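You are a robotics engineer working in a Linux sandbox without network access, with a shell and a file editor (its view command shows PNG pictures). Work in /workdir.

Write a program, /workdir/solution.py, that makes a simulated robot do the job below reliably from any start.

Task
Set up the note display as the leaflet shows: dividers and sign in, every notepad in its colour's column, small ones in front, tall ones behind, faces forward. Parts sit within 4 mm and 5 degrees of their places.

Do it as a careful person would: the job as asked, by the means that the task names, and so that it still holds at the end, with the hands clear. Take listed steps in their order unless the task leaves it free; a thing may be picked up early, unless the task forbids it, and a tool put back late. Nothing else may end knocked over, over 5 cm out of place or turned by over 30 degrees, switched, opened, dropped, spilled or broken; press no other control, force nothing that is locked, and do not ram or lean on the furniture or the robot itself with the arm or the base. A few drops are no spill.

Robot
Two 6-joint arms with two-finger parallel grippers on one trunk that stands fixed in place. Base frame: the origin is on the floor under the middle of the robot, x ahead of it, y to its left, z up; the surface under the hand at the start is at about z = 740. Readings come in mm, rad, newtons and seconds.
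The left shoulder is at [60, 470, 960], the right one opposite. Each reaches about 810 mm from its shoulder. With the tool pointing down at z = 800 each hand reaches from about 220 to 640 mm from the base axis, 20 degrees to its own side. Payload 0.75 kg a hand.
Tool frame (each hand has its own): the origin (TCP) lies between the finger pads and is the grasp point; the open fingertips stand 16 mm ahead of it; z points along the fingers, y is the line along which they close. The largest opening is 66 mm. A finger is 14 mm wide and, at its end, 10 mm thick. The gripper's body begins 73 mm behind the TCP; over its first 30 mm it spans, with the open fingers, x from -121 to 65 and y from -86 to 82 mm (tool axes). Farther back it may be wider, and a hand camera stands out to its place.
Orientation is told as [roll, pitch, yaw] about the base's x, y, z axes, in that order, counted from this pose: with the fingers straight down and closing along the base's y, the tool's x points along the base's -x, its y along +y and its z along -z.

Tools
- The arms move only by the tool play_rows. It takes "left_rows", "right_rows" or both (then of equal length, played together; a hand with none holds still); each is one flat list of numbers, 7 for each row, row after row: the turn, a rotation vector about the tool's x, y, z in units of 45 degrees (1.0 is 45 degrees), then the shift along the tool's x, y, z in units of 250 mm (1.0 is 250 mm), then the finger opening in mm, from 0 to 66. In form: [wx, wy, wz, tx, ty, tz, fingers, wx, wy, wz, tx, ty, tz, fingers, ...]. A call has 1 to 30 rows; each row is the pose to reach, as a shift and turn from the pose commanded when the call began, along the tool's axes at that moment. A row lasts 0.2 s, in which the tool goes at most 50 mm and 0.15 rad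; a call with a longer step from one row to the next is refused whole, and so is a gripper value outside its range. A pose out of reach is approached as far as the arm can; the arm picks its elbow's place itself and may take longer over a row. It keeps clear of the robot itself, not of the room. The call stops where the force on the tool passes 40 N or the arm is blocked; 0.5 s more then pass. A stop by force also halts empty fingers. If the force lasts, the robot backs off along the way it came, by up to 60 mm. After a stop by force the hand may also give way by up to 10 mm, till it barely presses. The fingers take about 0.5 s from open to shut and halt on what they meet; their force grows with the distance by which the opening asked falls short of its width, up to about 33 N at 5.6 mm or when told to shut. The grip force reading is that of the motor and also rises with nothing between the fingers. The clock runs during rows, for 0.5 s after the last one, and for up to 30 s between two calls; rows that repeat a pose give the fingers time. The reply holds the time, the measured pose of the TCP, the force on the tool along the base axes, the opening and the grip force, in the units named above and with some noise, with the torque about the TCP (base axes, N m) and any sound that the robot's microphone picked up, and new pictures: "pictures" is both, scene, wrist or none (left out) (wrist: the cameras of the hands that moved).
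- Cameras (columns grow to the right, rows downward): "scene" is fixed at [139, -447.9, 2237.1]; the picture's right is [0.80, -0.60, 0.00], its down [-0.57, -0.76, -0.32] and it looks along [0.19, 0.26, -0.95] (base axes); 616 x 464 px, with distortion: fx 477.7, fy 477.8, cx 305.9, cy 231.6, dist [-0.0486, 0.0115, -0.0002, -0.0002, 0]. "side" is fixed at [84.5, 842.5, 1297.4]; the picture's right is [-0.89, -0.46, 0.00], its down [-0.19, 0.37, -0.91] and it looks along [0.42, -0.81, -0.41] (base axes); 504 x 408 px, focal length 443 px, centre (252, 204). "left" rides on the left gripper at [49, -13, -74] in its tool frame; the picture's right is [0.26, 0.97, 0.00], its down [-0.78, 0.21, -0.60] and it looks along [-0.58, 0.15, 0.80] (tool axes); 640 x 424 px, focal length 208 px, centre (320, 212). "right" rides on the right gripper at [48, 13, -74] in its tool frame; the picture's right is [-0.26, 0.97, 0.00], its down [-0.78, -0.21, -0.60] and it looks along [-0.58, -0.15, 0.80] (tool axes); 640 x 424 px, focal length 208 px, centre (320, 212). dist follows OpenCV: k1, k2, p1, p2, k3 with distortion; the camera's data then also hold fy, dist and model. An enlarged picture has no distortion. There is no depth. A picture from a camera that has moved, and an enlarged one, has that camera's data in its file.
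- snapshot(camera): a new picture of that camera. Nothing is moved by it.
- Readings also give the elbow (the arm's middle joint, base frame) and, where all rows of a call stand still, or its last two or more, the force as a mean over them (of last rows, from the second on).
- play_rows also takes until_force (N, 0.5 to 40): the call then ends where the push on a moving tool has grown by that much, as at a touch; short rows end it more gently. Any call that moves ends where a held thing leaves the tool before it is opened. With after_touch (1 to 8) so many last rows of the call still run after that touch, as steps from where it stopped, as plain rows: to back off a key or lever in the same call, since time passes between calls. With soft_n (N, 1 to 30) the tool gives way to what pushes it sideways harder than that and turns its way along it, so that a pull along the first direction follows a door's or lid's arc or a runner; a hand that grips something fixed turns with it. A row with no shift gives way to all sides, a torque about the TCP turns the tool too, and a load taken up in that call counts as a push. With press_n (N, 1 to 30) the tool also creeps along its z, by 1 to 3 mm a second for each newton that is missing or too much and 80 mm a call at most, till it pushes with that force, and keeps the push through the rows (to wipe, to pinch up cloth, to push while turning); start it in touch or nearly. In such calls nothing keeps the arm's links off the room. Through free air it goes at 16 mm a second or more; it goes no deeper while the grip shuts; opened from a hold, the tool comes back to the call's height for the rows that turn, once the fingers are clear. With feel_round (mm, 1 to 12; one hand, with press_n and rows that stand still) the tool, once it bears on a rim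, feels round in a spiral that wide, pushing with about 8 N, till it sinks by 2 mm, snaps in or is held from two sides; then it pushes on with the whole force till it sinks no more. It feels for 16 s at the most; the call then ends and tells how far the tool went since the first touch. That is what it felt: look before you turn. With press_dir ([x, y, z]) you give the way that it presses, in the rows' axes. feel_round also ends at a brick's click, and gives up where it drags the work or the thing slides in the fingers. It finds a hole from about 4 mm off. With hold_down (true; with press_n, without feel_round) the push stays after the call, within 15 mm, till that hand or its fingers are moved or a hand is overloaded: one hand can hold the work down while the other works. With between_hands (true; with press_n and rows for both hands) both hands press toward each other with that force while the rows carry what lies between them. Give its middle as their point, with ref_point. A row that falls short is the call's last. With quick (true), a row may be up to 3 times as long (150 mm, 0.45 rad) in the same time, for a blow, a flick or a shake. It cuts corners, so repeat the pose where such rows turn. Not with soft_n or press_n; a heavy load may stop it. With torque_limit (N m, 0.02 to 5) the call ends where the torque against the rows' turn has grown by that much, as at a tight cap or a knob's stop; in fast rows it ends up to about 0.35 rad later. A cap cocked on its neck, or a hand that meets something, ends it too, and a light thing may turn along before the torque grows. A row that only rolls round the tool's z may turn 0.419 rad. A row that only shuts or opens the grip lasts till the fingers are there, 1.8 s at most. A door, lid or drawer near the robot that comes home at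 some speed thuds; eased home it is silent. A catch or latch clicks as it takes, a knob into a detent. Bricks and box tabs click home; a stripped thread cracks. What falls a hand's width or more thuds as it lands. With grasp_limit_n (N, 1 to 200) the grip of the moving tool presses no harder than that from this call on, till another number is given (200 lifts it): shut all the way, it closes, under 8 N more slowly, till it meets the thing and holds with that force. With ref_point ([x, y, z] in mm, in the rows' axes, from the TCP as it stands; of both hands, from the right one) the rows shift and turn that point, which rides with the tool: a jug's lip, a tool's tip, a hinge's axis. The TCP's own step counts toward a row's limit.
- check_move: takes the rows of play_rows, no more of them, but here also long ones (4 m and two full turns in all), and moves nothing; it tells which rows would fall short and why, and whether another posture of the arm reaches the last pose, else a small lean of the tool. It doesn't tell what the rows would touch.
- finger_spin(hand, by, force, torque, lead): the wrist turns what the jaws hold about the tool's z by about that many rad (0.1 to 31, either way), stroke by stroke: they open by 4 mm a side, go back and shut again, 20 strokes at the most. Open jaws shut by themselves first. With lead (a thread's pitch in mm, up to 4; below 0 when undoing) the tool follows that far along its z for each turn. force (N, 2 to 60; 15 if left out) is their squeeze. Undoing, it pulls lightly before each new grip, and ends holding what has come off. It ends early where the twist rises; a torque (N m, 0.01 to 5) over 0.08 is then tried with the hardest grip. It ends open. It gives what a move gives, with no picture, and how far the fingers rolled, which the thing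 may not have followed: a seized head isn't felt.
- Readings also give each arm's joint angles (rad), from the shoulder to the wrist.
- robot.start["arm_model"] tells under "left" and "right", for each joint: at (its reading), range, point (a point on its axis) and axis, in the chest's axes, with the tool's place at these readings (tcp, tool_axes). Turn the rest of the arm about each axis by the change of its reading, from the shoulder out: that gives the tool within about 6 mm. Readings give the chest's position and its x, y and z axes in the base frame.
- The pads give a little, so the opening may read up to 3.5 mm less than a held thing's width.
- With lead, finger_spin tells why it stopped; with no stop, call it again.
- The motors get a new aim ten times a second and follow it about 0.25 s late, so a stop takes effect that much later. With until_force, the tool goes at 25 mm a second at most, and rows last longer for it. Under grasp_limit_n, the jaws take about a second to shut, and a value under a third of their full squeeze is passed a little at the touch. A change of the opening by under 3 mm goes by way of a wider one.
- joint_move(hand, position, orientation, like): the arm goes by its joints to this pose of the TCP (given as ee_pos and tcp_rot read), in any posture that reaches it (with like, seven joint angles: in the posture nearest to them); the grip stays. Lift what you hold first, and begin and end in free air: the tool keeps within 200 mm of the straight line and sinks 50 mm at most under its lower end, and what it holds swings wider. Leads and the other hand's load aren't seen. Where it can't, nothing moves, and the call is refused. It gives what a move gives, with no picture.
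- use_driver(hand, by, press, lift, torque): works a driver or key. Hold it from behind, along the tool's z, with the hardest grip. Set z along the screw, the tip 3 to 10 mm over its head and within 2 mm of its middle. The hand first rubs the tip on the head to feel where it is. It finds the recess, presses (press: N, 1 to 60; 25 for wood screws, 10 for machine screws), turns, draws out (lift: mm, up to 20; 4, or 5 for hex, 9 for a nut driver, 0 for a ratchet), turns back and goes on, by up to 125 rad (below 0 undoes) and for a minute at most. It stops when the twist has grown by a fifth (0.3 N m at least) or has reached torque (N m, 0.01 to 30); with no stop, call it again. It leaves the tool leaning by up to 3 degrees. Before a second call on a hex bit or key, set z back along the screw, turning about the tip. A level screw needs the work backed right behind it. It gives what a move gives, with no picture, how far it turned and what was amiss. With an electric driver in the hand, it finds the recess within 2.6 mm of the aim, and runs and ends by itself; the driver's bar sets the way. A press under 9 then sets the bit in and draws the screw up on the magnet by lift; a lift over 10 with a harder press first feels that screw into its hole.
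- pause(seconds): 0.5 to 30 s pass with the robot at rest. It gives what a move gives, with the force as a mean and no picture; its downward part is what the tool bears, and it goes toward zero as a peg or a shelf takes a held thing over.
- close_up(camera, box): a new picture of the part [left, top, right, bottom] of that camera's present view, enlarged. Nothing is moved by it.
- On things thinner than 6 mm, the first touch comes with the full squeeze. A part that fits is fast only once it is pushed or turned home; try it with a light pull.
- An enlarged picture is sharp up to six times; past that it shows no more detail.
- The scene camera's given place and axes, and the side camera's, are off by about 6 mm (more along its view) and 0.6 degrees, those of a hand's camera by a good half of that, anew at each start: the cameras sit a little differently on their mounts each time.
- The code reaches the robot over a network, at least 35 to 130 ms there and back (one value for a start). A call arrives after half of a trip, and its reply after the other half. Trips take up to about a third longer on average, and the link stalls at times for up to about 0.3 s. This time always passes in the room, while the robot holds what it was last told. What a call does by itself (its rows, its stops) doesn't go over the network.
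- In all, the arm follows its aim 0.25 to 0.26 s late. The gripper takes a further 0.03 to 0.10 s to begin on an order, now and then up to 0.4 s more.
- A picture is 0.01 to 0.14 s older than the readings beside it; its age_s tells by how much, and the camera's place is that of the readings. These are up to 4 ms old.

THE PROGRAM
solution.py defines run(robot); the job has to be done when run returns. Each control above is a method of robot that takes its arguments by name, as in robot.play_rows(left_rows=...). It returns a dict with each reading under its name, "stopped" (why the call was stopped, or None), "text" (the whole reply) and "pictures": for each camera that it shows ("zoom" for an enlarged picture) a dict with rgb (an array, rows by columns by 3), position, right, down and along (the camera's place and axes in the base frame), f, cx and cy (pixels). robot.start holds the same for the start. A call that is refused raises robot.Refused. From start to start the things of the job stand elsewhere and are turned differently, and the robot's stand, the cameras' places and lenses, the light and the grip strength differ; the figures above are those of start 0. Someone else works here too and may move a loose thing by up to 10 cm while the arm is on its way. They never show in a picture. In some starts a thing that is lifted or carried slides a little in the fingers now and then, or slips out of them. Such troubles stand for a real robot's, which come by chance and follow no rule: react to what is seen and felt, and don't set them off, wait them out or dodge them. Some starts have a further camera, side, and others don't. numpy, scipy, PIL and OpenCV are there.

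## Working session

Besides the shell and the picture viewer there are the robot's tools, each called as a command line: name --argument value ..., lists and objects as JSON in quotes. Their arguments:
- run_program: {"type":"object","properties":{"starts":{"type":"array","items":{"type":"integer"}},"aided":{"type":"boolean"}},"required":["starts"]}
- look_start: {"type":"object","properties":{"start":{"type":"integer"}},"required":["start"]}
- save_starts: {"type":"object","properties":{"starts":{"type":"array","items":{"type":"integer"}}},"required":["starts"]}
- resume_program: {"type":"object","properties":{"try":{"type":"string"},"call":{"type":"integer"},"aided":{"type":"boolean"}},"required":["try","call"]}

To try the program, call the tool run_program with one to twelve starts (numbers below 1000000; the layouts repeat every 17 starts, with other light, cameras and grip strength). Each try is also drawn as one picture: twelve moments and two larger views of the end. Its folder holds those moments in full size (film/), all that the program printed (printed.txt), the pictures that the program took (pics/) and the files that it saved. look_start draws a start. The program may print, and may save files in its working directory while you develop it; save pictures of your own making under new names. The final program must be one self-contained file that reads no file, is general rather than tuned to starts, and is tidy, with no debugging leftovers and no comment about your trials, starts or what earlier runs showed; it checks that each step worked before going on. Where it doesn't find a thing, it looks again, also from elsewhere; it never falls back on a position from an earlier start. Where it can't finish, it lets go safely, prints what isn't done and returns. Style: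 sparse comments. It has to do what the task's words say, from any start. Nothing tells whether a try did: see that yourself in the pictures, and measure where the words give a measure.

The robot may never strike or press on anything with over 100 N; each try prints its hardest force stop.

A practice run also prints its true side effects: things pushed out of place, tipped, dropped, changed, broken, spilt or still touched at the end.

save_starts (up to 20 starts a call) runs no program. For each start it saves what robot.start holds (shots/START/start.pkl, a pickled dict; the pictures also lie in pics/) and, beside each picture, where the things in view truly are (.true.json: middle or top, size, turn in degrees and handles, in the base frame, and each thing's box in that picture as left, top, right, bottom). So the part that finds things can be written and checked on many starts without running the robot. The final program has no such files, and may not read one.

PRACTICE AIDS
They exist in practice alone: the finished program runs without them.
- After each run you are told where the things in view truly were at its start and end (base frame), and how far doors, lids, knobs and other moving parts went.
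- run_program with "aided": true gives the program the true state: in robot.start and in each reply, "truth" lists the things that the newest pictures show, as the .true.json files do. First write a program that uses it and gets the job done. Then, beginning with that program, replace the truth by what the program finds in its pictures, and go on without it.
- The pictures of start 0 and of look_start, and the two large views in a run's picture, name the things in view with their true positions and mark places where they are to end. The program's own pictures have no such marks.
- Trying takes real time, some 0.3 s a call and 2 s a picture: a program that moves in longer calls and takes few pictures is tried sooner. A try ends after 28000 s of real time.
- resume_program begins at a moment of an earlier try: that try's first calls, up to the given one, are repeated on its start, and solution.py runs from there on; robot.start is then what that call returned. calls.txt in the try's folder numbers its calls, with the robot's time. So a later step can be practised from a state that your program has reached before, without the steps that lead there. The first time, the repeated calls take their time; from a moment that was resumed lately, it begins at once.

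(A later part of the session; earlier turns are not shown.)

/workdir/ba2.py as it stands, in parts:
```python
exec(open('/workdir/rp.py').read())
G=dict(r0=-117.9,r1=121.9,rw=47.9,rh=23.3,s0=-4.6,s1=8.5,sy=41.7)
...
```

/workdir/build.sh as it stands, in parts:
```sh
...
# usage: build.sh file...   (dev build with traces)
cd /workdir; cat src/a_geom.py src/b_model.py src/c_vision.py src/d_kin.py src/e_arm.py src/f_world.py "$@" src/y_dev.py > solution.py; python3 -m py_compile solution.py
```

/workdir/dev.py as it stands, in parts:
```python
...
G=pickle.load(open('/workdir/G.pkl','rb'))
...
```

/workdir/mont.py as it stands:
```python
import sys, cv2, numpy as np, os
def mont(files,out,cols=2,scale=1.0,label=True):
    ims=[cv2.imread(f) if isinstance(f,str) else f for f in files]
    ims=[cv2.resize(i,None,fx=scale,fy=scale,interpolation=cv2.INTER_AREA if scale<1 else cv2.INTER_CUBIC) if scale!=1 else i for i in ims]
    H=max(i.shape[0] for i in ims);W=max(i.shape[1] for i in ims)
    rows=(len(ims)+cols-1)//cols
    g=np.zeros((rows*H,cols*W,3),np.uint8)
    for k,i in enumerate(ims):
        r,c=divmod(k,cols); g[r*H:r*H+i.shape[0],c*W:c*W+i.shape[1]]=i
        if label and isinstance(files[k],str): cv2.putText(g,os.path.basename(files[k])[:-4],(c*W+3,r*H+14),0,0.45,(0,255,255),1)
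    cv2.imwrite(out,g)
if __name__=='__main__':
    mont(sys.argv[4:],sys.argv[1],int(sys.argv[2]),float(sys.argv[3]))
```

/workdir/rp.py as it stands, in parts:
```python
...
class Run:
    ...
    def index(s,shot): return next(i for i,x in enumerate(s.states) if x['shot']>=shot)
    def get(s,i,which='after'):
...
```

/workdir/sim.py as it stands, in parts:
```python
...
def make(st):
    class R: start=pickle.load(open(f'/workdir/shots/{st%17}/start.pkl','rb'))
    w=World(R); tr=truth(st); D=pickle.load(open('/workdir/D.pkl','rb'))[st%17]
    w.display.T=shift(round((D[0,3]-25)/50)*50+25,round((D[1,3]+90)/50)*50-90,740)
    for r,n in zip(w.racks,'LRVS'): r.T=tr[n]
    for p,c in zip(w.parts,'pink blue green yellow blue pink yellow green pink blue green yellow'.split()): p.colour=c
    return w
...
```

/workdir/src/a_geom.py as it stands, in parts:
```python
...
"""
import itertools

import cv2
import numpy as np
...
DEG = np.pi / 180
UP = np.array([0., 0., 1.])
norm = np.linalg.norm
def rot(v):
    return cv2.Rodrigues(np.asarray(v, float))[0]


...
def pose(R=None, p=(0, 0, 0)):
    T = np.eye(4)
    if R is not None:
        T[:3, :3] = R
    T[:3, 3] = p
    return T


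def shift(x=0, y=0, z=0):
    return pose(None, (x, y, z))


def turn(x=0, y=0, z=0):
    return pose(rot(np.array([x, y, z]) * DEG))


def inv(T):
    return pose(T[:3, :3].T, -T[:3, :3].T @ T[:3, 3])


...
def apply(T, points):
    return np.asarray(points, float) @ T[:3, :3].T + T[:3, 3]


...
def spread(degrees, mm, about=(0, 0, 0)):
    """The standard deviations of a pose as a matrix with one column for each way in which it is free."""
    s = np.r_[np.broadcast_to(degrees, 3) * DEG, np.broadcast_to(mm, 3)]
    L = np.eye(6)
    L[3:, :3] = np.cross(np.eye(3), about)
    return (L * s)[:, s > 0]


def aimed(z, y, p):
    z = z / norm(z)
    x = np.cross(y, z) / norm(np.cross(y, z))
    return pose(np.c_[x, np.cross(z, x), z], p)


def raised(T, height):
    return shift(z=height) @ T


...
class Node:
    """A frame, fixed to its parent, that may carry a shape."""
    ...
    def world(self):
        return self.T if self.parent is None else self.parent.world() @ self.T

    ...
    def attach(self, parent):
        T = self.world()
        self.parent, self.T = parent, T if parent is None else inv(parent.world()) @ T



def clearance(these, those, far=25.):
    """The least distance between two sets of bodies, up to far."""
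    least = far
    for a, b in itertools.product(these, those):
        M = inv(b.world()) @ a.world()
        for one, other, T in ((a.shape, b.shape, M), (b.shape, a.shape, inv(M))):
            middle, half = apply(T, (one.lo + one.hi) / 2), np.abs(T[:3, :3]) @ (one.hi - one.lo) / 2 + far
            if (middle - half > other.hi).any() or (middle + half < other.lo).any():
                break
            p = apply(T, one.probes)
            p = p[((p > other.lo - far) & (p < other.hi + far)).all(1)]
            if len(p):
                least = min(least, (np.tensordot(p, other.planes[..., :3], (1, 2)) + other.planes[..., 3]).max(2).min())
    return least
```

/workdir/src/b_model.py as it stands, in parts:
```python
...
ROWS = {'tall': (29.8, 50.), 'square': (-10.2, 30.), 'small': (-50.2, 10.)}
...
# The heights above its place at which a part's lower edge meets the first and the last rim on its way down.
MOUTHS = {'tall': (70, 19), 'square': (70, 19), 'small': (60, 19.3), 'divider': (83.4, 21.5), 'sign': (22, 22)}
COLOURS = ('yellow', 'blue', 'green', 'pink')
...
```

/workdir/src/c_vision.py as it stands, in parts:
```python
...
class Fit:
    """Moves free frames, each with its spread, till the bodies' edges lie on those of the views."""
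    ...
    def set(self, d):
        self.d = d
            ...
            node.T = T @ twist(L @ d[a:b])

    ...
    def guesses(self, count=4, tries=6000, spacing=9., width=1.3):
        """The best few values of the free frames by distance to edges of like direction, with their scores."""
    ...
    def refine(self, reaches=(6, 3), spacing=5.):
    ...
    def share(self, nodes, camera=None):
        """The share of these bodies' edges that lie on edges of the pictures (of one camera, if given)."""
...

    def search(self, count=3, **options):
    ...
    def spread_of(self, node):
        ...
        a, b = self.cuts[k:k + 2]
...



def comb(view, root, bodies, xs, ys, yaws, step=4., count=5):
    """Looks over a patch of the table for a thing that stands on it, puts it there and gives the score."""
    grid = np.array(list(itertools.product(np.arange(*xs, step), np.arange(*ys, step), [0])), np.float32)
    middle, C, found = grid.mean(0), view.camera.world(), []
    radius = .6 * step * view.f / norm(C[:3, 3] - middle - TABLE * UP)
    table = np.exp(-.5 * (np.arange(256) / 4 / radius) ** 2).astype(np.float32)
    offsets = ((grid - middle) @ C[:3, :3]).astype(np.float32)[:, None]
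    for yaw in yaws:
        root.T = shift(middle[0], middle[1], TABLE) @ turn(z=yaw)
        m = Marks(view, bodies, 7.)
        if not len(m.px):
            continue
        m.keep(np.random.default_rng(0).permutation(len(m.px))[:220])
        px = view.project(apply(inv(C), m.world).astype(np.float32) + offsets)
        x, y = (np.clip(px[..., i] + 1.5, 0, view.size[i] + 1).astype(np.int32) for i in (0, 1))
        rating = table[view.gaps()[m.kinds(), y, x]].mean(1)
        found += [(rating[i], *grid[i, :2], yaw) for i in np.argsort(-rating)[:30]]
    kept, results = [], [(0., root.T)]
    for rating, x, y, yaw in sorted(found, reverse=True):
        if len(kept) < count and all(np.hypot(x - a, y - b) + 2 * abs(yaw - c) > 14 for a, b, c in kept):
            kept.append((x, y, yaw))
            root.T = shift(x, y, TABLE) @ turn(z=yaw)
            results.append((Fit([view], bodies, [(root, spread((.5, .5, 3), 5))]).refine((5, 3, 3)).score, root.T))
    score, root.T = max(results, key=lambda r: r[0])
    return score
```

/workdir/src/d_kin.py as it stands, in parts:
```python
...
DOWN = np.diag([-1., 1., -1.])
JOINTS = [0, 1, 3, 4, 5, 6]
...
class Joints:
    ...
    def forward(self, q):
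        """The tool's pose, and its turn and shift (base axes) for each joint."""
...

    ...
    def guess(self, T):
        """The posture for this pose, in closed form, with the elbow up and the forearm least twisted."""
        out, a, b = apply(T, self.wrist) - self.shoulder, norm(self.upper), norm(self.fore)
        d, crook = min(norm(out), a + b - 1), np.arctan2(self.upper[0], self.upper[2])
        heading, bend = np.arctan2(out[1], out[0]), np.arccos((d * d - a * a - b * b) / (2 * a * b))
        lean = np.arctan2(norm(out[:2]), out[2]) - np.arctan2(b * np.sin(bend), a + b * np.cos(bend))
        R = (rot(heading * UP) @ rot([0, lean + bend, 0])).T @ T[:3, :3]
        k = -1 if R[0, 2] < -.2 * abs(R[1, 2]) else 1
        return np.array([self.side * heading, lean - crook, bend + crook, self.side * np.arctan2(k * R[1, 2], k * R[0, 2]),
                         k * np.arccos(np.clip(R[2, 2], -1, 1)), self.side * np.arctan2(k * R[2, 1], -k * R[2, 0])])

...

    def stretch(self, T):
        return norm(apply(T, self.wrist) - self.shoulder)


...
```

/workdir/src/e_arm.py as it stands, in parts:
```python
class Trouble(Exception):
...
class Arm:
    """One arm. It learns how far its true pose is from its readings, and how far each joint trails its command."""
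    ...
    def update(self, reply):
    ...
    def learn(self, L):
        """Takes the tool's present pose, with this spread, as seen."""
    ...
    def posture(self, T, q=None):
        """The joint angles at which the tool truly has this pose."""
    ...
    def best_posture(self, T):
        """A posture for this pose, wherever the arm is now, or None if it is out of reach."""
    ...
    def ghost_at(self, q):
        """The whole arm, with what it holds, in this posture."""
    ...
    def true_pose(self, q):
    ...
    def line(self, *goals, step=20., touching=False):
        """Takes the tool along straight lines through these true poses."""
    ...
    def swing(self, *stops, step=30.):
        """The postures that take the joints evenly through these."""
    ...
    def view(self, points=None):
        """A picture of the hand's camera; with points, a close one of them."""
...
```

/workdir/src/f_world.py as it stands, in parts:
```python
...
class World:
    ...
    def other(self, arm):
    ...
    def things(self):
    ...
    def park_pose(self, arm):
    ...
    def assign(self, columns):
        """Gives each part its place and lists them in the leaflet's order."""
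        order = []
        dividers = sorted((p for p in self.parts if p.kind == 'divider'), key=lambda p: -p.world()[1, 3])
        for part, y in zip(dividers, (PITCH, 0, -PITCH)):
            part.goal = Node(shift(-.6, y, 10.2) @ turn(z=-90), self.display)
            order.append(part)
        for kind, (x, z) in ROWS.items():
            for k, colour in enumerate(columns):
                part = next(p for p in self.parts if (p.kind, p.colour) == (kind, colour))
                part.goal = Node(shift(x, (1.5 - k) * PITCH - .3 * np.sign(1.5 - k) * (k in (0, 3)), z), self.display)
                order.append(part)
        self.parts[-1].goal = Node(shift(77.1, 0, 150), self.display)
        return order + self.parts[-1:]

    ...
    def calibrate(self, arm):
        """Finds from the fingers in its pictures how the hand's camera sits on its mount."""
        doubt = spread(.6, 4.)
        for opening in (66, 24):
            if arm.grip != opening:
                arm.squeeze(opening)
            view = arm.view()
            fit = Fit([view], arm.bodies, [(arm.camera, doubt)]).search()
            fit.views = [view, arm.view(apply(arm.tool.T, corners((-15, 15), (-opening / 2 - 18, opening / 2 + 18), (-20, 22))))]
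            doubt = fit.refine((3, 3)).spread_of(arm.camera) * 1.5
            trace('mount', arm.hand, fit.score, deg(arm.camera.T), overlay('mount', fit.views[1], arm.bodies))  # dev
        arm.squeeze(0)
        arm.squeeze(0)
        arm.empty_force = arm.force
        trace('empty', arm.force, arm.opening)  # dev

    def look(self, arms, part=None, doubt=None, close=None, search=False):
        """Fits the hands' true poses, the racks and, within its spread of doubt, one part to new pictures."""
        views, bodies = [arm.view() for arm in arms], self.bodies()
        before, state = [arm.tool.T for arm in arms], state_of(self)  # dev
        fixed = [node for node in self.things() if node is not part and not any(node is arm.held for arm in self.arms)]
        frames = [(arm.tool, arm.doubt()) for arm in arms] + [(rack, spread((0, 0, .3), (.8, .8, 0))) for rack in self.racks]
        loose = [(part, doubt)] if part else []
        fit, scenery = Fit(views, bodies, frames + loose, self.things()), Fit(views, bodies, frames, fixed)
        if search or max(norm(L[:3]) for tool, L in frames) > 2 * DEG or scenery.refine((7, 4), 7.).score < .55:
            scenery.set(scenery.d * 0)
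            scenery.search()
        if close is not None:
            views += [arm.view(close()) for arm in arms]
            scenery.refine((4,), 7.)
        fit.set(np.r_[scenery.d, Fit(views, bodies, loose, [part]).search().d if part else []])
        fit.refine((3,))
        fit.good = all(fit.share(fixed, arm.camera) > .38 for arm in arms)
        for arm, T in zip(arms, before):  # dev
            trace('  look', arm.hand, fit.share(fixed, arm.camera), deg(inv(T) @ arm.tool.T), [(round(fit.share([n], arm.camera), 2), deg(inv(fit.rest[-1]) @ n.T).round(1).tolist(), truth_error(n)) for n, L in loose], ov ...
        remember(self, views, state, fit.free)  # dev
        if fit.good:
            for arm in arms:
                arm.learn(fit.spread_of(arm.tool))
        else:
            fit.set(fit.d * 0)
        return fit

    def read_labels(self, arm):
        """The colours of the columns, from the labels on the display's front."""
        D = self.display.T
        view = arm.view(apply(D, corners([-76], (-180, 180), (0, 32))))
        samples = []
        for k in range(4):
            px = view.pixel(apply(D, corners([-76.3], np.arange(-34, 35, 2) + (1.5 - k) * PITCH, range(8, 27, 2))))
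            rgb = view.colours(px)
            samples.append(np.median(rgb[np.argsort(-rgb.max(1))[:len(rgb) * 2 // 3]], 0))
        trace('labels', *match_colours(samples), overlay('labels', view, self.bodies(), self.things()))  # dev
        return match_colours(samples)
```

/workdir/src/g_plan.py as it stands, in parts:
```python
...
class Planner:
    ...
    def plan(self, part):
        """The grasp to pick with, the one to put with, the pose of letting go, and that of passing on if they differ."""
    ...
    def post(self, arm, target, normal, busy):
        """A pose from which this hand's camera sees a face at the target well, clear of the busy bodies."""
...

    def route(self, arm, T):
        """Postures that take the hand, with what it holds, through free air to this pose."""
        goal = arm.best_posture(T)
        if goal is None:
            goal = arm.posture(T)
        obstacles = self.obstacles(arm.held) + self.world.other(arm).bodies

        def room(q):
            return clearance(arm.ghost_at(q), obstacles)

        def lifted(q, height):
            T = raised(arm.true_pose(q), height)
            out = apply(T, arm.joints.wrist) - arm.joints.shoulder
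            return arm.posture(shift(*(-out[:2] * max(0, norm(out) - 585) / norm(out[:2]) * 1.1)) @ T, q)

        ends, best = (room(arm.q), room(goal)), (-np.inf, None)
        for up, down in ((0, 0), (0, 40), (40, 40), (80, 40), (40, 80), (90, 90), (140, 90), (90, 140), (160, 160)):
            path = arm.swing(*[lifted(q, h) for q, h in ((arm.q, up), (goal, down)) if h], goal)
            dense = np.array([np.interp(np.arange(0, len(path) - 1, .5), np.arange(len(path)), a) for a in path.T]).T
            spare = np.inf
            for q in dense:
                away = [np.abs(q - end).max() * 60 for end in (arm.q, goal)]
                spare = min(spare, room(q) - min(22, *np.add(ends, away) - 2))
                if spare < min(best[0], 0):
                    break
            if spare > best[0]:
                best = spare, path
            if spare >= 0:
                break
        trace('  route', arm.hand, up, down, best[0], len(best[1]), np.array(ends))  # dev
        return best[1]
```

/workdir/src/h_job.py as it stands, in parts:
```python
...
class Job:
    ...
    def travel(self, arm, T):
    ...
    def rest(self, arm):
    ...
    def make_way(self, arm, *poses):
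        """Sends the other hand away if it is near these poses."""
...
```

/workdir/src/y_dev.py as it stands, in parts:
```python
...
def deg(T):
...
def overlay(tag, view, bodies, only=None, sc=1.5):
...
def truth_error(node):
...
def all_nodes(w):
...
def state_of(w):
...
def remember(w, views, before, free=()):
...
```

```bash
cd /workdir; python3 - <<'E'
s=open('src/g_plan.py').read()
i=s.index("    def route(self, arm, T):")
new='''    def route(self, arm, T):
        """Postures that take the hand, with what it holds, through free air to this pose."""
        goal = arm.best_posture(T)
        if goal is None:
            goal = arm.posture(T)
        obstacles = self.obstacles(arm.held) + self.world.other(arm).bodies
        ends = [(q, clearance(arm.ghost_at(q), obstacles)) for q in (arm.q, goal)]

        def spare(q):
            wanted = min(22, *(room - 2 + 50 * np.abs(q - end).max() for end, room in ends))
            return clearance(arm.ghost_at(q), obstacles) - wanted

        def weakest(stops, bound):
            """The least room to spare on the way through these postures, with the leg and the posture that have it."""
            worst = np.inf, 0, stops[0]
            for leg, (a, b) in enumerate(zip(stops, stops[1:])):
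                steps = np.linspace(a, b, int(np.abs(b - a).max() / .035) + 3)
                for q in steps[np.argsort(np.arange(len(steps)) % 4, kind='stable')]:
                    worst = min(worst, (spare(q), leg, q), key=lambda w: w[0])
                    if worst[0] <= bound:
                        return worst
            return worst

        def lifted(q, height):
            T = raised(arm.true_pose(q), height)
            out = apply(T, arm.joints.wrist) - arm.joints.shoulder
            return arm.posture(shift(*(-out[:2] * max(0, norm(out) - 585) / norm(out[:2]) * 1.1)) @ T, q)

        def choose(options, best):
            for stops in options:
                if best[0] < 0:
                    best = max(best, (*weakest(stops, best[0]), stops), key=lambda b: b[0])
            return best

        best = choose(([arm.q] + [lifted(q, h) for q, h in ((arm.q, up), (goal, down)) if h] + [goal]
                       for up, down in ((0, 0), (0, 40), (40, 40), (90, 40), (40, 90), (100, 100), (150, 100), (100, 150))), (-np.inf,))
        first = best[0]  # dev
        for repair in range(8):
            least, leg, q, stops = best
            if least >= 0:
                break
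            ways = [UP, UP + [-1, 0, 0], [-1, 0, 0], UP + [0, 1, 0], UP + [0, -1, 0], [0, 1, 0], [0, -1, 0], UP + [1, 0, 0]]
            vias = (arm.joints.displaced(q, np.multiply(way, far)) for far in (15, 35, 70, 120, 180) for way in ways)
            legs = choose(([stops[leg], via, stops[leg + 1]] for via in vias if spare(via) >= 0), (least + .5, 0, q, None))[3]
            if legs is None:
                break
            best = choose([stops[:leg] + legs + stops[leg + 2:]], (-np.inf,))
        trace('  route', arm.hand, first, repair, best[0], len(best[3]), np.array([e[1] for e in ends]))  # dev
        if best[0] < -4 and clearance(arm.ghost_at(best[2]), obstacles) < 8:
            raise Trouble('no free way found')
        return arm.swing(*best[3][1:])
'''
open('src/g_plan.py','w').write(s[:i]+new)
s=open('src/d_kin.py').read()
s=s.replace('''    def stretch(self, T):''','''    def displaced(self, q, by):
        """This posture with the wrist shifted, as far as the arm reaches, and the wrist's joints left as they are."""
        T = self.forward(q)[0]
        return np.clip(np.r_[(q + self.guess(shift(*by) @ T) - self.guess(T))[:3], q[3:]], *(self.range + [.1, -.1]).T)

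    def stretch(self, T):''')
s=s.replace("min(norm(out), a + b - 1)","min(norm(out), a + b - 1)")
open('src/d_kin.py','w').write(s)
E
cat > sim2.py <<'E'
"""offline: whole job with teleporting arms, to test plans and routes"""
import sys; sys.path.insert(0,'/workdir')
exec(open('/workdir/sim.py').read().split("if __name__")[0])
exec(open('/workdir/src/h_job.py').read())
LOG=[]
def trace(*a):
    LOG.append(a)
    if a[0]=='PLAN' and a[2]>7: print('   plan',str(a[1]),round(a[2],1))
    if a[0]=='  route' and (a[4]<-2 or VERB): print('   route',a[1],np.round(a[2:6],1),a[6].round(),CUR)
VERB=False; CUR=''
def tele(a,q):
    T=a.joints.forward(q)[0]; qq=np.zeros(7); qq[JOINTS]=q
    a.update({a.hand+'_tcp_rot':Rotation.from_matrix(T[:3,:3]@DOWN).as_euler('xyz'),a.hand+'_ee_pos':T[:3,3],a.hand+'_joint angles':qq,a.hand+'_opening':a.grip,a.hand+'_finger_force':33}); a.command=T
def follow(s,postures,**k): tele(s,postures[-1]); return True
Arm.follow=lambda s,p,*a,**k: follow(s,p)
def job(st,seed):
    global CUR
    w=make(st); rng=np.random.default_rng(seed)
    for kind in ROWS:
        for p,c in zip([p for p in w.parts if p.kind==kind],rng.permutation(COLOURS)): p.colour=str(c)
    J=Job.__new__(Job); J.world=w; J.planner=P=Planner(w)
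    for a in w.arms: tele(a,a.best_posture(w.park_pose(a)) if a.best_posture(w.park_pose(a)) is not None else a.posture(w.park_pose(a))); J.rest(a)
    def watch(arm,t,n,busy): arm.grip=66.; J.travel(arm,P.post(arm,t,n,busy))
    def grab(g,part,back):
        a=g.arm; a.grip=g.opening; J.travel(a,shift(*back*55)@part.world()@g.T); a.grip=g.thick; a.line(part.world()@g.T); part.attach(a.tool); a.held=part
    for part in w.assign(COLOURS):
        t=time.time()
        try:
            give,take,E,spot=P.plan(part); CUR=f'{part} pick'; a=give.arm
            J.make_way(a,part.world()@give.T,a.tool.T); grab(give,part,UP); a.line(raised(a.tool.T,45))
            if spot is not None:
                CUR=f'{part} pass'; b=take.arm; J.make_way(a,spot@give.T); J.travel(a,spot@inv(part.T))
                watch(b,apply(spot,(0,0,part.shape.hi[2]/2)),spot[:3,0],a.ghost_at(a.q)); grab(take,part,-(part.world()@take.T)[:3,2]); a.held=None; a.grip=20.; a.line(a.tool.T@shift(z=-75)); a=b
            CUR=f'{part} put'; first=MOUTHS[part.kind][0]; G=part.goal.world()
            goal=lambda h,x=0: shift(x,0,h-E[2,3])@G@E@inv(part.T)
            J.make_way(a,goal(0),a.tool.T); J.travel(a,goal(first+18,-5))
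            watch(w.other(a),raised(G,first)[:3,3],G[:3,0],a.ghost_at(a.q)+a.ghost_at(a.posture(goal(0))))
            a.line(goal(0)); a.held=None; a.grip=take.parting; part.parent,part.T=part.goal,np.eye(4); a.line(raised(a.tool.T,45))
        except Trouble as e:
            print('TROUBLE',CUR,e); part.parent,part.T=part.goal,np.eye(4)
            for a in w.arms: a.held=None; tele(a,a.best_posture(shift(270,-270*a.side,1060)@turn(x=25*a.side)@turn(z=70*a.side)@pose(DOWN)))
        if time.time()-t>15: print('   slow',part,round(time.time()-t,1))
if __name__=='__main__':
    for st in map(int,sys.argv[1:]):
        t=time.time(); LOG.clear(); print('start',st); job(st,st); R=[l for l in LOG if l[0]=='  route']
        print('   routes',len(R),'repaired',sum(l[3]>0 for l in R),'passes',sum(l[0]=='PLAN' and l[6]!='' for l in LOG),'time',round(time.time()-t))
E
(python3 sim2.py 0 5 > /tmp/a.txt 2>&1 & python3 sim2.py 7 1 > /tmp/b.txt 2>&1; wait); cat /tmp/a.txt /tmp/b.txt
```

```text
start 0
   route right [-3.5  0.  -3.5  3. ] [25. 10.] green tall notepad put
   slow green tall notepad 25.1
   slow green square notepad 16.3
   slow sign 18.9
   routes 85 repaired 6 passes 5 time 176
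start 5
   route right [-4.5  0.  -4.5  4. ] [17. 14.] divider pick
   route right [-10.7   2.   -7.6   6. ] [14.  6.] divider put
   slow divider 16.7
   slow pink tall notepad 28.1
   slow pink square notepad 23.6
   slow yellow small notepad 16.9
   routes 77 repaired 12 passes 3 time 214
start 7
   route right [-2.9  0.  -2.9  3. ] [25. 10.] green tall notepad put
   slow green tall notepad 27.8
   slow pink square notepad 19.3
   slow sign 16.1
   routes 77 repaired 9 passes 3 time 196
start 1
   slow blue tall notepad 16.3
   slow sign 17.7
   routes 73 repaired 9 passes 2 time 157
```

```bash
cd /workdir; python3 - <<'E'
s=open('src/a_geom.py').read()
i=s.index("def clearance(")
new='''def bounds(nodes):
    """The bodies' poses, and the middles and half sizes of upright boxes round them."""
    W = np.array([node.world() for node in nodes])
    lo, hi = np.array([(node.shape.lo, node.shape.hi) for node in nodes]).transpose(1, 0, 2)[..., None]
    return W, (W[:, :3, :3] @ (lo + hi))[..., 0] / 2 + W[:, :3, 3], (np.abs(W[:, :3, :3]) @ (hi - lo))[..., 0] / 2


def clearance(these, those, far=25.):
    """The least distance between two sets of bodies, up to far."""
    (A, middle_a, half_a), (B, middle_b, half_b) = bounds(these), bounds(those)
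    apart = (np.abs(middle_a[:, None] - middle_b) - half_a[:, None] - half_b).max(2)
    for i, j in zip(*np.unravel_index(np.argsort(apart, None), apart.shape)):
        if apart[i, j] > max(far, 0):
            break
        for one, other, T in ((these[i], those[j], inv(B[j]) @ A[i]), (those[j], these[i], inv(A[i]) @ B[j])):
            p, shape = apply(T, one.shape.probes), other.shape
            p = p[np.maximum(shape.lo - p, p - shape.hi).max(1) < far]
            if len(p):
                depths = (shape.planes.reshape(-1, 4) @ np.vstack([p.T, np.ones(len(p))])).reshape(len(shape.planes), -1, len(p))
                far = min(far, depths.max(1).min())
    return far
'''
open('src/a_geom.py','w').write(s[:i].rstrip('\n')+'\n\n\n'+new)
E
python3 -m cProfile -s tottime sim2.py 7 2>&1 | head -32 | cut -c1-130
```

```text
start 7
   route right [-2.9  0.  -2.9  3. ] [25. 10.] green tall notepad put
   routes 77 repaired 9 passes 3 time 90
         34714063 function calls (34063863 primitive calls) in 91.479 seconds

   Ordered by: internal time

   ncalls  tottime  percall  cumtime  percall filename:lineno(function)
   424292   16.070    0.000   16.070    0.000 {Rodrigues}
   490274   12.697    0.000   12.697    0.000 {method 'reduce' of 'numpy.ufunc' objects}
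    29092    9.510    0.000   37.240    0.001 <string>:154(clearance)
    63348    7.513    0.000   24.724    0.000 <string>:36(chain)
   242008    4.884    0.000    4.971    0.000 <string>:57(apply)
   167201    3.120    0.000    4.320    0.000 _index_tricks_impl.py:344(__getitem__)
   155698    3.078    0.000   10.135    0.000 numeric.py:1556(cross)
  1018596    2.684    0.000    4.162    0.000 numeric.py:1420(normalize_axis_tuple)
    58184    2.304    0.000    4.901    0.000 <string>:147(bounds)
   589603    1.982    0.000    2.739    0.000 _twodim_base_impl.py:176(eye)
  1314892    1.774    0.000    1.774    0.000 {built-in method numpy.array}
   467094    1.723    0.000    6.361    0.000 numeric.py:1482(moveaxis)
1325933/697466    1.539    0.000    1.539    0.000 <string>:136(world)
   216425    1.324    0.000    2.752    0.000 <string>:45(inv)
   443626    1.130    0.000    3.255    0.000 <string>:29(pose)
   424292    0.726    0.000   17.021    0.000 <string>:21(rot)
    14206    0.709    0.000    2.261    0.000 <string>:25(rotvec)
    21102    0.704    0.000   15.998    0.001 <string>:72(error_terms)
  2147022    0.680    0.000    0.680    0.000 {method 'append' of 'list' objects}
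  2893690    0.657    0.000    0.660    0.000 {built-in method builtins.isinstance}
3994636/3993319    0.645    0.000    0.646    0.000 {built-in method builtins.len}
    21102    0.645    0.000    1.833    0.000 _shape_base_impl.py:1092(kron)
   695307    0.612    0.000    0.612    0.000 {built-in method numpy.zeros}
   107190    0.539    0.000    0.988    0.000 _linalg.py:2623(norm)
```

```bash
cd /workdir; python3 - <<'E'
s=open('src/a_geom.py').read()
s=s.replace('''    return cv2.Rodrigues(np.asarray(v, float))[0]
''','''    angle = math.hypot(*v) + 1e-12
    x, y, z = (float(k) / angle for k in v)
    s, c = math.sin(angle), math.cos(angle)
    t = 1 - c
    return np.array([[t * x * x + c, t * x * y - s * z, t * x * z + s * y],
                     [t * x * y + s * z, t * y * y + c, t * y * z - s * x],
                     [t * x * z - s * y, t * y * z + s * x, t * z * z + c]])
''').replace("import itertools\n","import itertools\nimport math\n")
open('src/a_geom.py','w').write(s)
E
(python3 sim2.py 0 1 2 3 4 5 6 7 8 > /tmp/a.txt 2>&1 & python3 sim2.py 9 10 11 12 13 14 15 16 > /tmp/b.txt 2>&1; wait); cat /tmp/a.txt /tmp/b.txt | tr '\n' '|' | sed 's/|start/\nstart/g; s/  */ /g; s/ notepad//g'
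```

```text
Still running in the background as job /tmp/bash_jobs.1000/b5f9e8fc1e51 (pid 4195).
```

```bash
cd /workdir; python3 - <<'E'
import re,glob,numpy as np
a=[];b=[]
for f in glob.glob('runs/018_*/trace.txt'):
    for l in open(f):
        m=re.match(r'  look (\w+) ([\d.]+) \[.*?\] \[(?:\(\(([\d.]+)\))?',l)
        if m:
            a.append(float(m[2]))
            if m[3]: b.append(float(m[3]))
            if float(m[2])<.58: print(f[5:15],l.strip()[:60],l.split()[-1])
print(np.histogram(a,np.arange(.3,.95,.05))[0]); print(np.histogram(b,np.arange(.1,.95,.05))[0])
E
```

```text
018_start7 look left 0.52 [-0.1, -0.8, -0.1, -1.0, 1.9, 1.2] [((0.73),  223
018_start3 look right 0.57 [-0.2, -0.1, 0.0, 0.3, -0.9, -0.6] [((0.79), 299
018_start2 look right 0.45 [-0.3, -0.1, -0.2, 0.3, 1.0, -0.3] [((0.47), 235
018_start0 look right 0.57 [0.4, 0.9, 0.3, -3.2, -4.7, 2.2] [((0.72), [ 70
018_start0 look left 0.39 [0.6, -0.6, 0.4, 0.2, 1.4, 0.1] [((0.74), [0. 281
018_start0 look left 0.39 [-0.5, -0.5, 0.1, 0.5, -1.5, 0.7] [((0.66), [ 284
018_start5 look left 0.54 [0.4, 0.6, -0.4, 2.8, 1.4, 0.6] [((0.67), [-0 92
018_start5 look left 0.37 [-0.1, 0.5, -0.3, -0.4, -0.9, 1.4] [((0.55),  242
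018_start5 look left 0.35 [0.3, 0.6, -0.2, -0.3, 0.8, 1.3] [((0.49), [- 244
[  0   4   0   1   2   5  20  99 267 656 350   0]
[  0   3   0   0   0   0   1   7   5   5  16  84 292 529 307  41]
```

```bash
cat /tmp/bash_jobs.1000/b5f9e8fc1e51/stdout | cut -c1-330; cd /workdir;  python3 mont.py v/m.png 2 0.7 runs/018_start0/ov/281.jpg runs/018_start2/ov/235.jpg
```

```text
start 0| route right [-3.5 0. -3.5 3. ] [25. 10.] green tall put| routes 85 repaired 6 passes 5 time 63
start 1| routes 73 repaired 9 passes 2 time 60
start 2| route right [-3. 0. -3. 3.] [25. 10.] green tall put| routes 81 repaired 10 passes 4 time 77
start 3| route right [-3.6 0. -3.6 4. ] [17. 17.] divider pick| route right [-9.7 2. -4.5 6. ] [17. 6.] divider put| route right [-5.1 1. -3.1 4. ] [25. 10.] pink tall put| plan blue square 10.6| slow pink square 15.9| routes 97 repaired 7 passes 8 time 95
start 4| route right [-3.9 0. -3.9 4. ] [17. 14.] divider pick| route right [-10.6 1. -8.6 5. ] [14. 6.] divider put| route right [-3.3 0. -3.3 3. ] [25. 10.] pink tall put| slow pink tall 15.6| plan green square 7.0| routes 77 repaired 10 passes 3 time 86
start 5| route right [-4.5 0. -4.5 4. ] [17. 14.] divider pick| route right [-10.7 2. -7.6 6. ] [14. 6.] divider put| routes 77 repaired 12 passes 3 time 72
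start 6| route right [-4.1 0. -4.1 3. ] [25. 10.] pink tall put| plan blue square 8.3| plan green small 8.1| routes 93 repaired 7 passes 7 time 56
start 7| route right [-2.9 0. -2.9 3. ] [25. 10.] green tall put| routes 77 repaired 9 passes 3 time 52
start 8| route right [-4.1 0. -4.1 3. ] [25. 10.] pink tall put| routes 85 repaired 5 passes 5 time 46
start 9| route right [-4.1 0. -4.1 3. ] [25. 10.] pink tall put| plan blue square 10.3| plan green small 11.4| routes 93 repaired 5 passes 7 time 74
start 10| route right [-3.2 0. -3.2 3. ] [25. 10.] green tall put| route right [-4.3 1. -3. 5. ] [25. 10.] pink tall put| routes 77 repaired 8 passes 3 time 76
start 11| route right [-5.1 1. -3.1 4. ] [25. 10.] pink tall put| plan blue square 11.3| slow pink square 15.2| routes 97 repaired 10 passes 8 time 93
start 12| route right [-8.9 1. -8.1 5. ] [25. 18.] yellow tall put| route right [-3.2 0. -3.2 3. ] [25. 10.] green tall put| routes 81 repaired 12 passes 4 time 78
start 13| route right [-3.1 0. -3.1 3. ] [25. 10.] green tall put| routes 77 repaired 11 passes 3 time 71
start 14| route right [-4. 0. -4. 3.] [25. 10.] pink tall put| plan green small 11.4| routes 97 repaired 6 passes 8 time 78
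start 15| route right [-3.6 0. -3.6 3. ] [25. 10.] green tall put| routes 89 repaired 5 passes 6 time 53
start 16| route right [-3.5 0. -3.5 4. ] [17. 9.] divider pick| route right [-12.2 0. -12.2 4. ] [9. 6.] divider put| plan green small 8.0| routes 81 repaired 6 passes 4 time 44|
```

View /workdir/v/m.png

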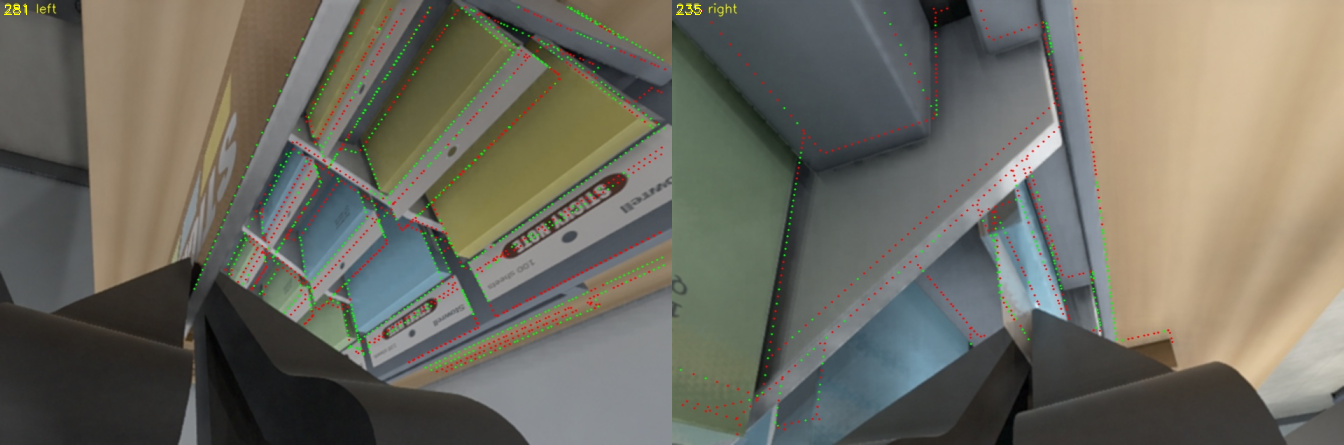

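```bash
cd /workdir; cp -r src src_v2
python3 - <<'E'
s=open('src/f_world.py').read()
i=s.index("    def look(self"); j=s.index("    def read_labels")
new='''    def align(self, arm, fixed, close):
        """Takes a hand's pictures and fits its pose to the things that stand still, if need be within a wider spread."""
        views, T, doubt, found = [arm.view()], arm.tool.T, arm.doubt(), []
        for L in (doubt, widened(doubt, spread(1.5, 5)), widened(doubt, spread(3, 10))):
            arm.tool.T = T
            fit = Fit(views[:1], self.bodies(), [(arm.tool, L)], fixed)
            fit.search() if found or norm(L[:3]) > 2 * DEG else fit.refine((7, 4), 7.)
            if close is not None:
                fit.views = views = views[:1] + (views[1:] or [arm.view(close())])
                fit.refine((5, 3), 7.)
            found.append((fit.score - .04 * len(found), len(found), fit))
            if fit.score > .66:
                break
        if len(found) > 1: trace('  wider', arm.hand, [round(f[2].score, 2) for f in found])  # dev
        arm.tool.T = T
        return max(found)[2]

    def look(self, arms, part=None, doubt=None, close=None, starts=()):
        """Fits the hands' true poses, the racks and, within its spread of doubt about these starts, one part to new pictures."""
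        before, state = [arm.tool.T for arm in arms], state_of(self)  # dev
        fixed = [node for node in self.things() if node is not part and not any(node is arm.held for arm in self.arms)]
        hands, bodies = [self.align(arm, fixed, close) for arm in arms], self.bodies()
        views, loose = [view for fit in hands for view in fit.views], [(part, doubt)] if part else []
        frames = [fit.free[0] for fit in hands] + [(rack, spread((0, 0, .3), (.8, .8, 0))) for rack in self.racks]
        d = np.concatenate([fit.d for fit in hands] + [np.zeros(3 * len(self.racks))])
        scenery = Fit(views, bodies, frames, fixed)
        scenery.set(d)
        if part:
            own = best_fit(views, bodies, part, doubt, list(starts) or [part.T])
            d, part.T = np.r_[d, own.d], own.rest[0]
        scenery.set(scenery.d * 0)
        fit = Fit(views, bodies, frames + loose, self.things())
        fit.set(d)
        fit.refine((3,))
        fit.good = all(fit.share(fixed, arm.camera) > .48 for arm in arms)
        for arm, T in zip(arms, before):  # dev
            trace('  look', arm.hand, fit.share(fixed, arm.camera), deg(inv(T) @ arm.tool.T), [(round(fit.share([n], arm.camera), 2), deg(inv(fit.rest[-1]) @ n.T).round(1).tolist(), truth_error(n)) for n, L in loose], overlay(arm.hand, hands[arms.index(arm)].views[-1], self.bodies(), self.things()))  # dev
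        remember(self, views, state, fit.free)  # dev
        if fit.good:
            for arm in arms:
                arm.learn(fit.spread_of(arm.tool))
        else:
            fit.set(fit.d * 0)
        return fit

'''
s=s[:i]+new+s[j:]
s=s.replace("Node(shift(77.1, 0, 150), self.display)","Node(shift(77.3, 0, 154.8), self.display)")
s=s.replace('''        for opening in (66, 24):''','''        for opening in (66, 24):''')
open('src/f_world.py','w').write(s)
s=open('src/b_model.py').read()
s=s.replace("'sign': (22, 22)","'sign': (17.3, 17.3)")
open('src/b_model.py','w').write(s)
s=open('src/a_geom.py').read()
s=s.replace('''def aimed(''','''def widened(A, B):
    return np.linalg.cholesky(A @ A.T + B @ B.T)


def aimed(''')
open('src/a_geom.py','w').write(s)
s=open('src/c_vision.py').read()
s=s.replace('''


def comb(''','''

def best_fit(views, bodies, part, doubt, starts):
    """The best of the fits of one part from these poses."""
    rated = []
    for T in starts:
        part.T = T
        fit = Fit(views, bodies, [(part, doubt)], [part])
        rated.append((max(fit.guesses(1, 1500) + [(0, None)], key=lambda g: g[0])[0] if len(starts) > 3 else 0, len(rated), fit))
    found = []
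    for rating, i, fit in sorted(rated, reverse=True)[:3]:
        fit.set(fit.d)
        found.append((fit.search().share([part]), i, fit))
    fit = max(found)[2]
    fit.set(fit.d)
    return fit


def comb(''')
open('src/c_vision.py','w').write(s)
E
python3 - <<'E'
import sys; sys.path.insert(0,'/workdir')
exec(open('/workdir/rp.py').read())
r=Run('018',1); i=r.index(16); w,views,free=r.get(i,'after'); part=w.right.held
x=r.states[i]['before']; N=all_nodes(w); T0=x[N.index(part)][0]
grip=inv(T0)[:3,3]
t=time.time()
starts=[T0@shift(*grip)@turn(x=a)@shift(*-grip) for a in range(-84,85,12)]
f=best_fit(views,w.bodies(),part,spread((5,1.5,1.5),(.7,7,8),grip),starts)
print(time.time()-t,f.share([part]),f.share([part],w.left.camera),deg(inv(T0)@part.T),(inv(part.T)[:3,3]-grip))
E
```

```text
3.4036734104156494 0.778409520924766 0.7232416227866286 [40.69258661  0.10684932  0.1089502   0.12501719 42.2219014  28.54998239] [-0.32867391  1.71662162  4.4239598 ]
```

```bash
cd /workdir; python3 - <<'E'
import re,glob,numpy as np
for s in (0,2,3,5,7):
    L=open(f'runs/018_start{s}/trace.txt').read().split('\n')
    print(s,[l[6:] for l in L if l.startswith('empty')], sorted({round(float(l.split()[1])) for l in L if l.startswith('INHAND')}), sorted({float(l.split('[')[0].split()[-1]) for l in L if l.startswith('CLOSED')})[:6])
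E
sed -n 8,22p runs/018_start5/calls.txt | tr '\n' ';'
```

```text
0 ['23.8 0.0', '23.4 0.0'] [29, 30, 31, 32, 33] [29.0, 29.3, 29.5, 29.7, 30.1, 31.4]
2 ['20.9 0.0', '22.0 0.2'] [24, 25, 26, 27, 28] [24.6, 25.8, 26.0, 26.1, 26.5, 26.6]
3 ['25.7 0.0', '24.4 0.2'] [29, 30, 31, 32, 33, 34] [29.2, 30.1, 30.2, 30.8, 30.9, 31.5]
5 ['16.6 0.2', '19.1 0.0'] [21, 22, 23, 24] [21.7, 21.9, 22.2, 23.0, 23.4, 23.5]
7 ['15.6 0.0', '18.1 0.1'] [20, 21, 22, 23, 24] [20.3, 21.5, 21.9, 22.0, 22.1, 22.2]
8 16.1 s close_up;9 17.4 s play_rows;10 17.5 s snapshot;11 18.0 s close_up;12 19.3 s play_rows;13 20.2 s play_rows;14 20.3 s snapshot;15 20.9 s close_up;16 22.2 s play_rows;17 22.3 s snapshot;18 22.7 s close_up;19 24.0 s play_rows;20 25.0 s play_rows;21 30.4 s play_rows;22 30.5 s snapshot;
```

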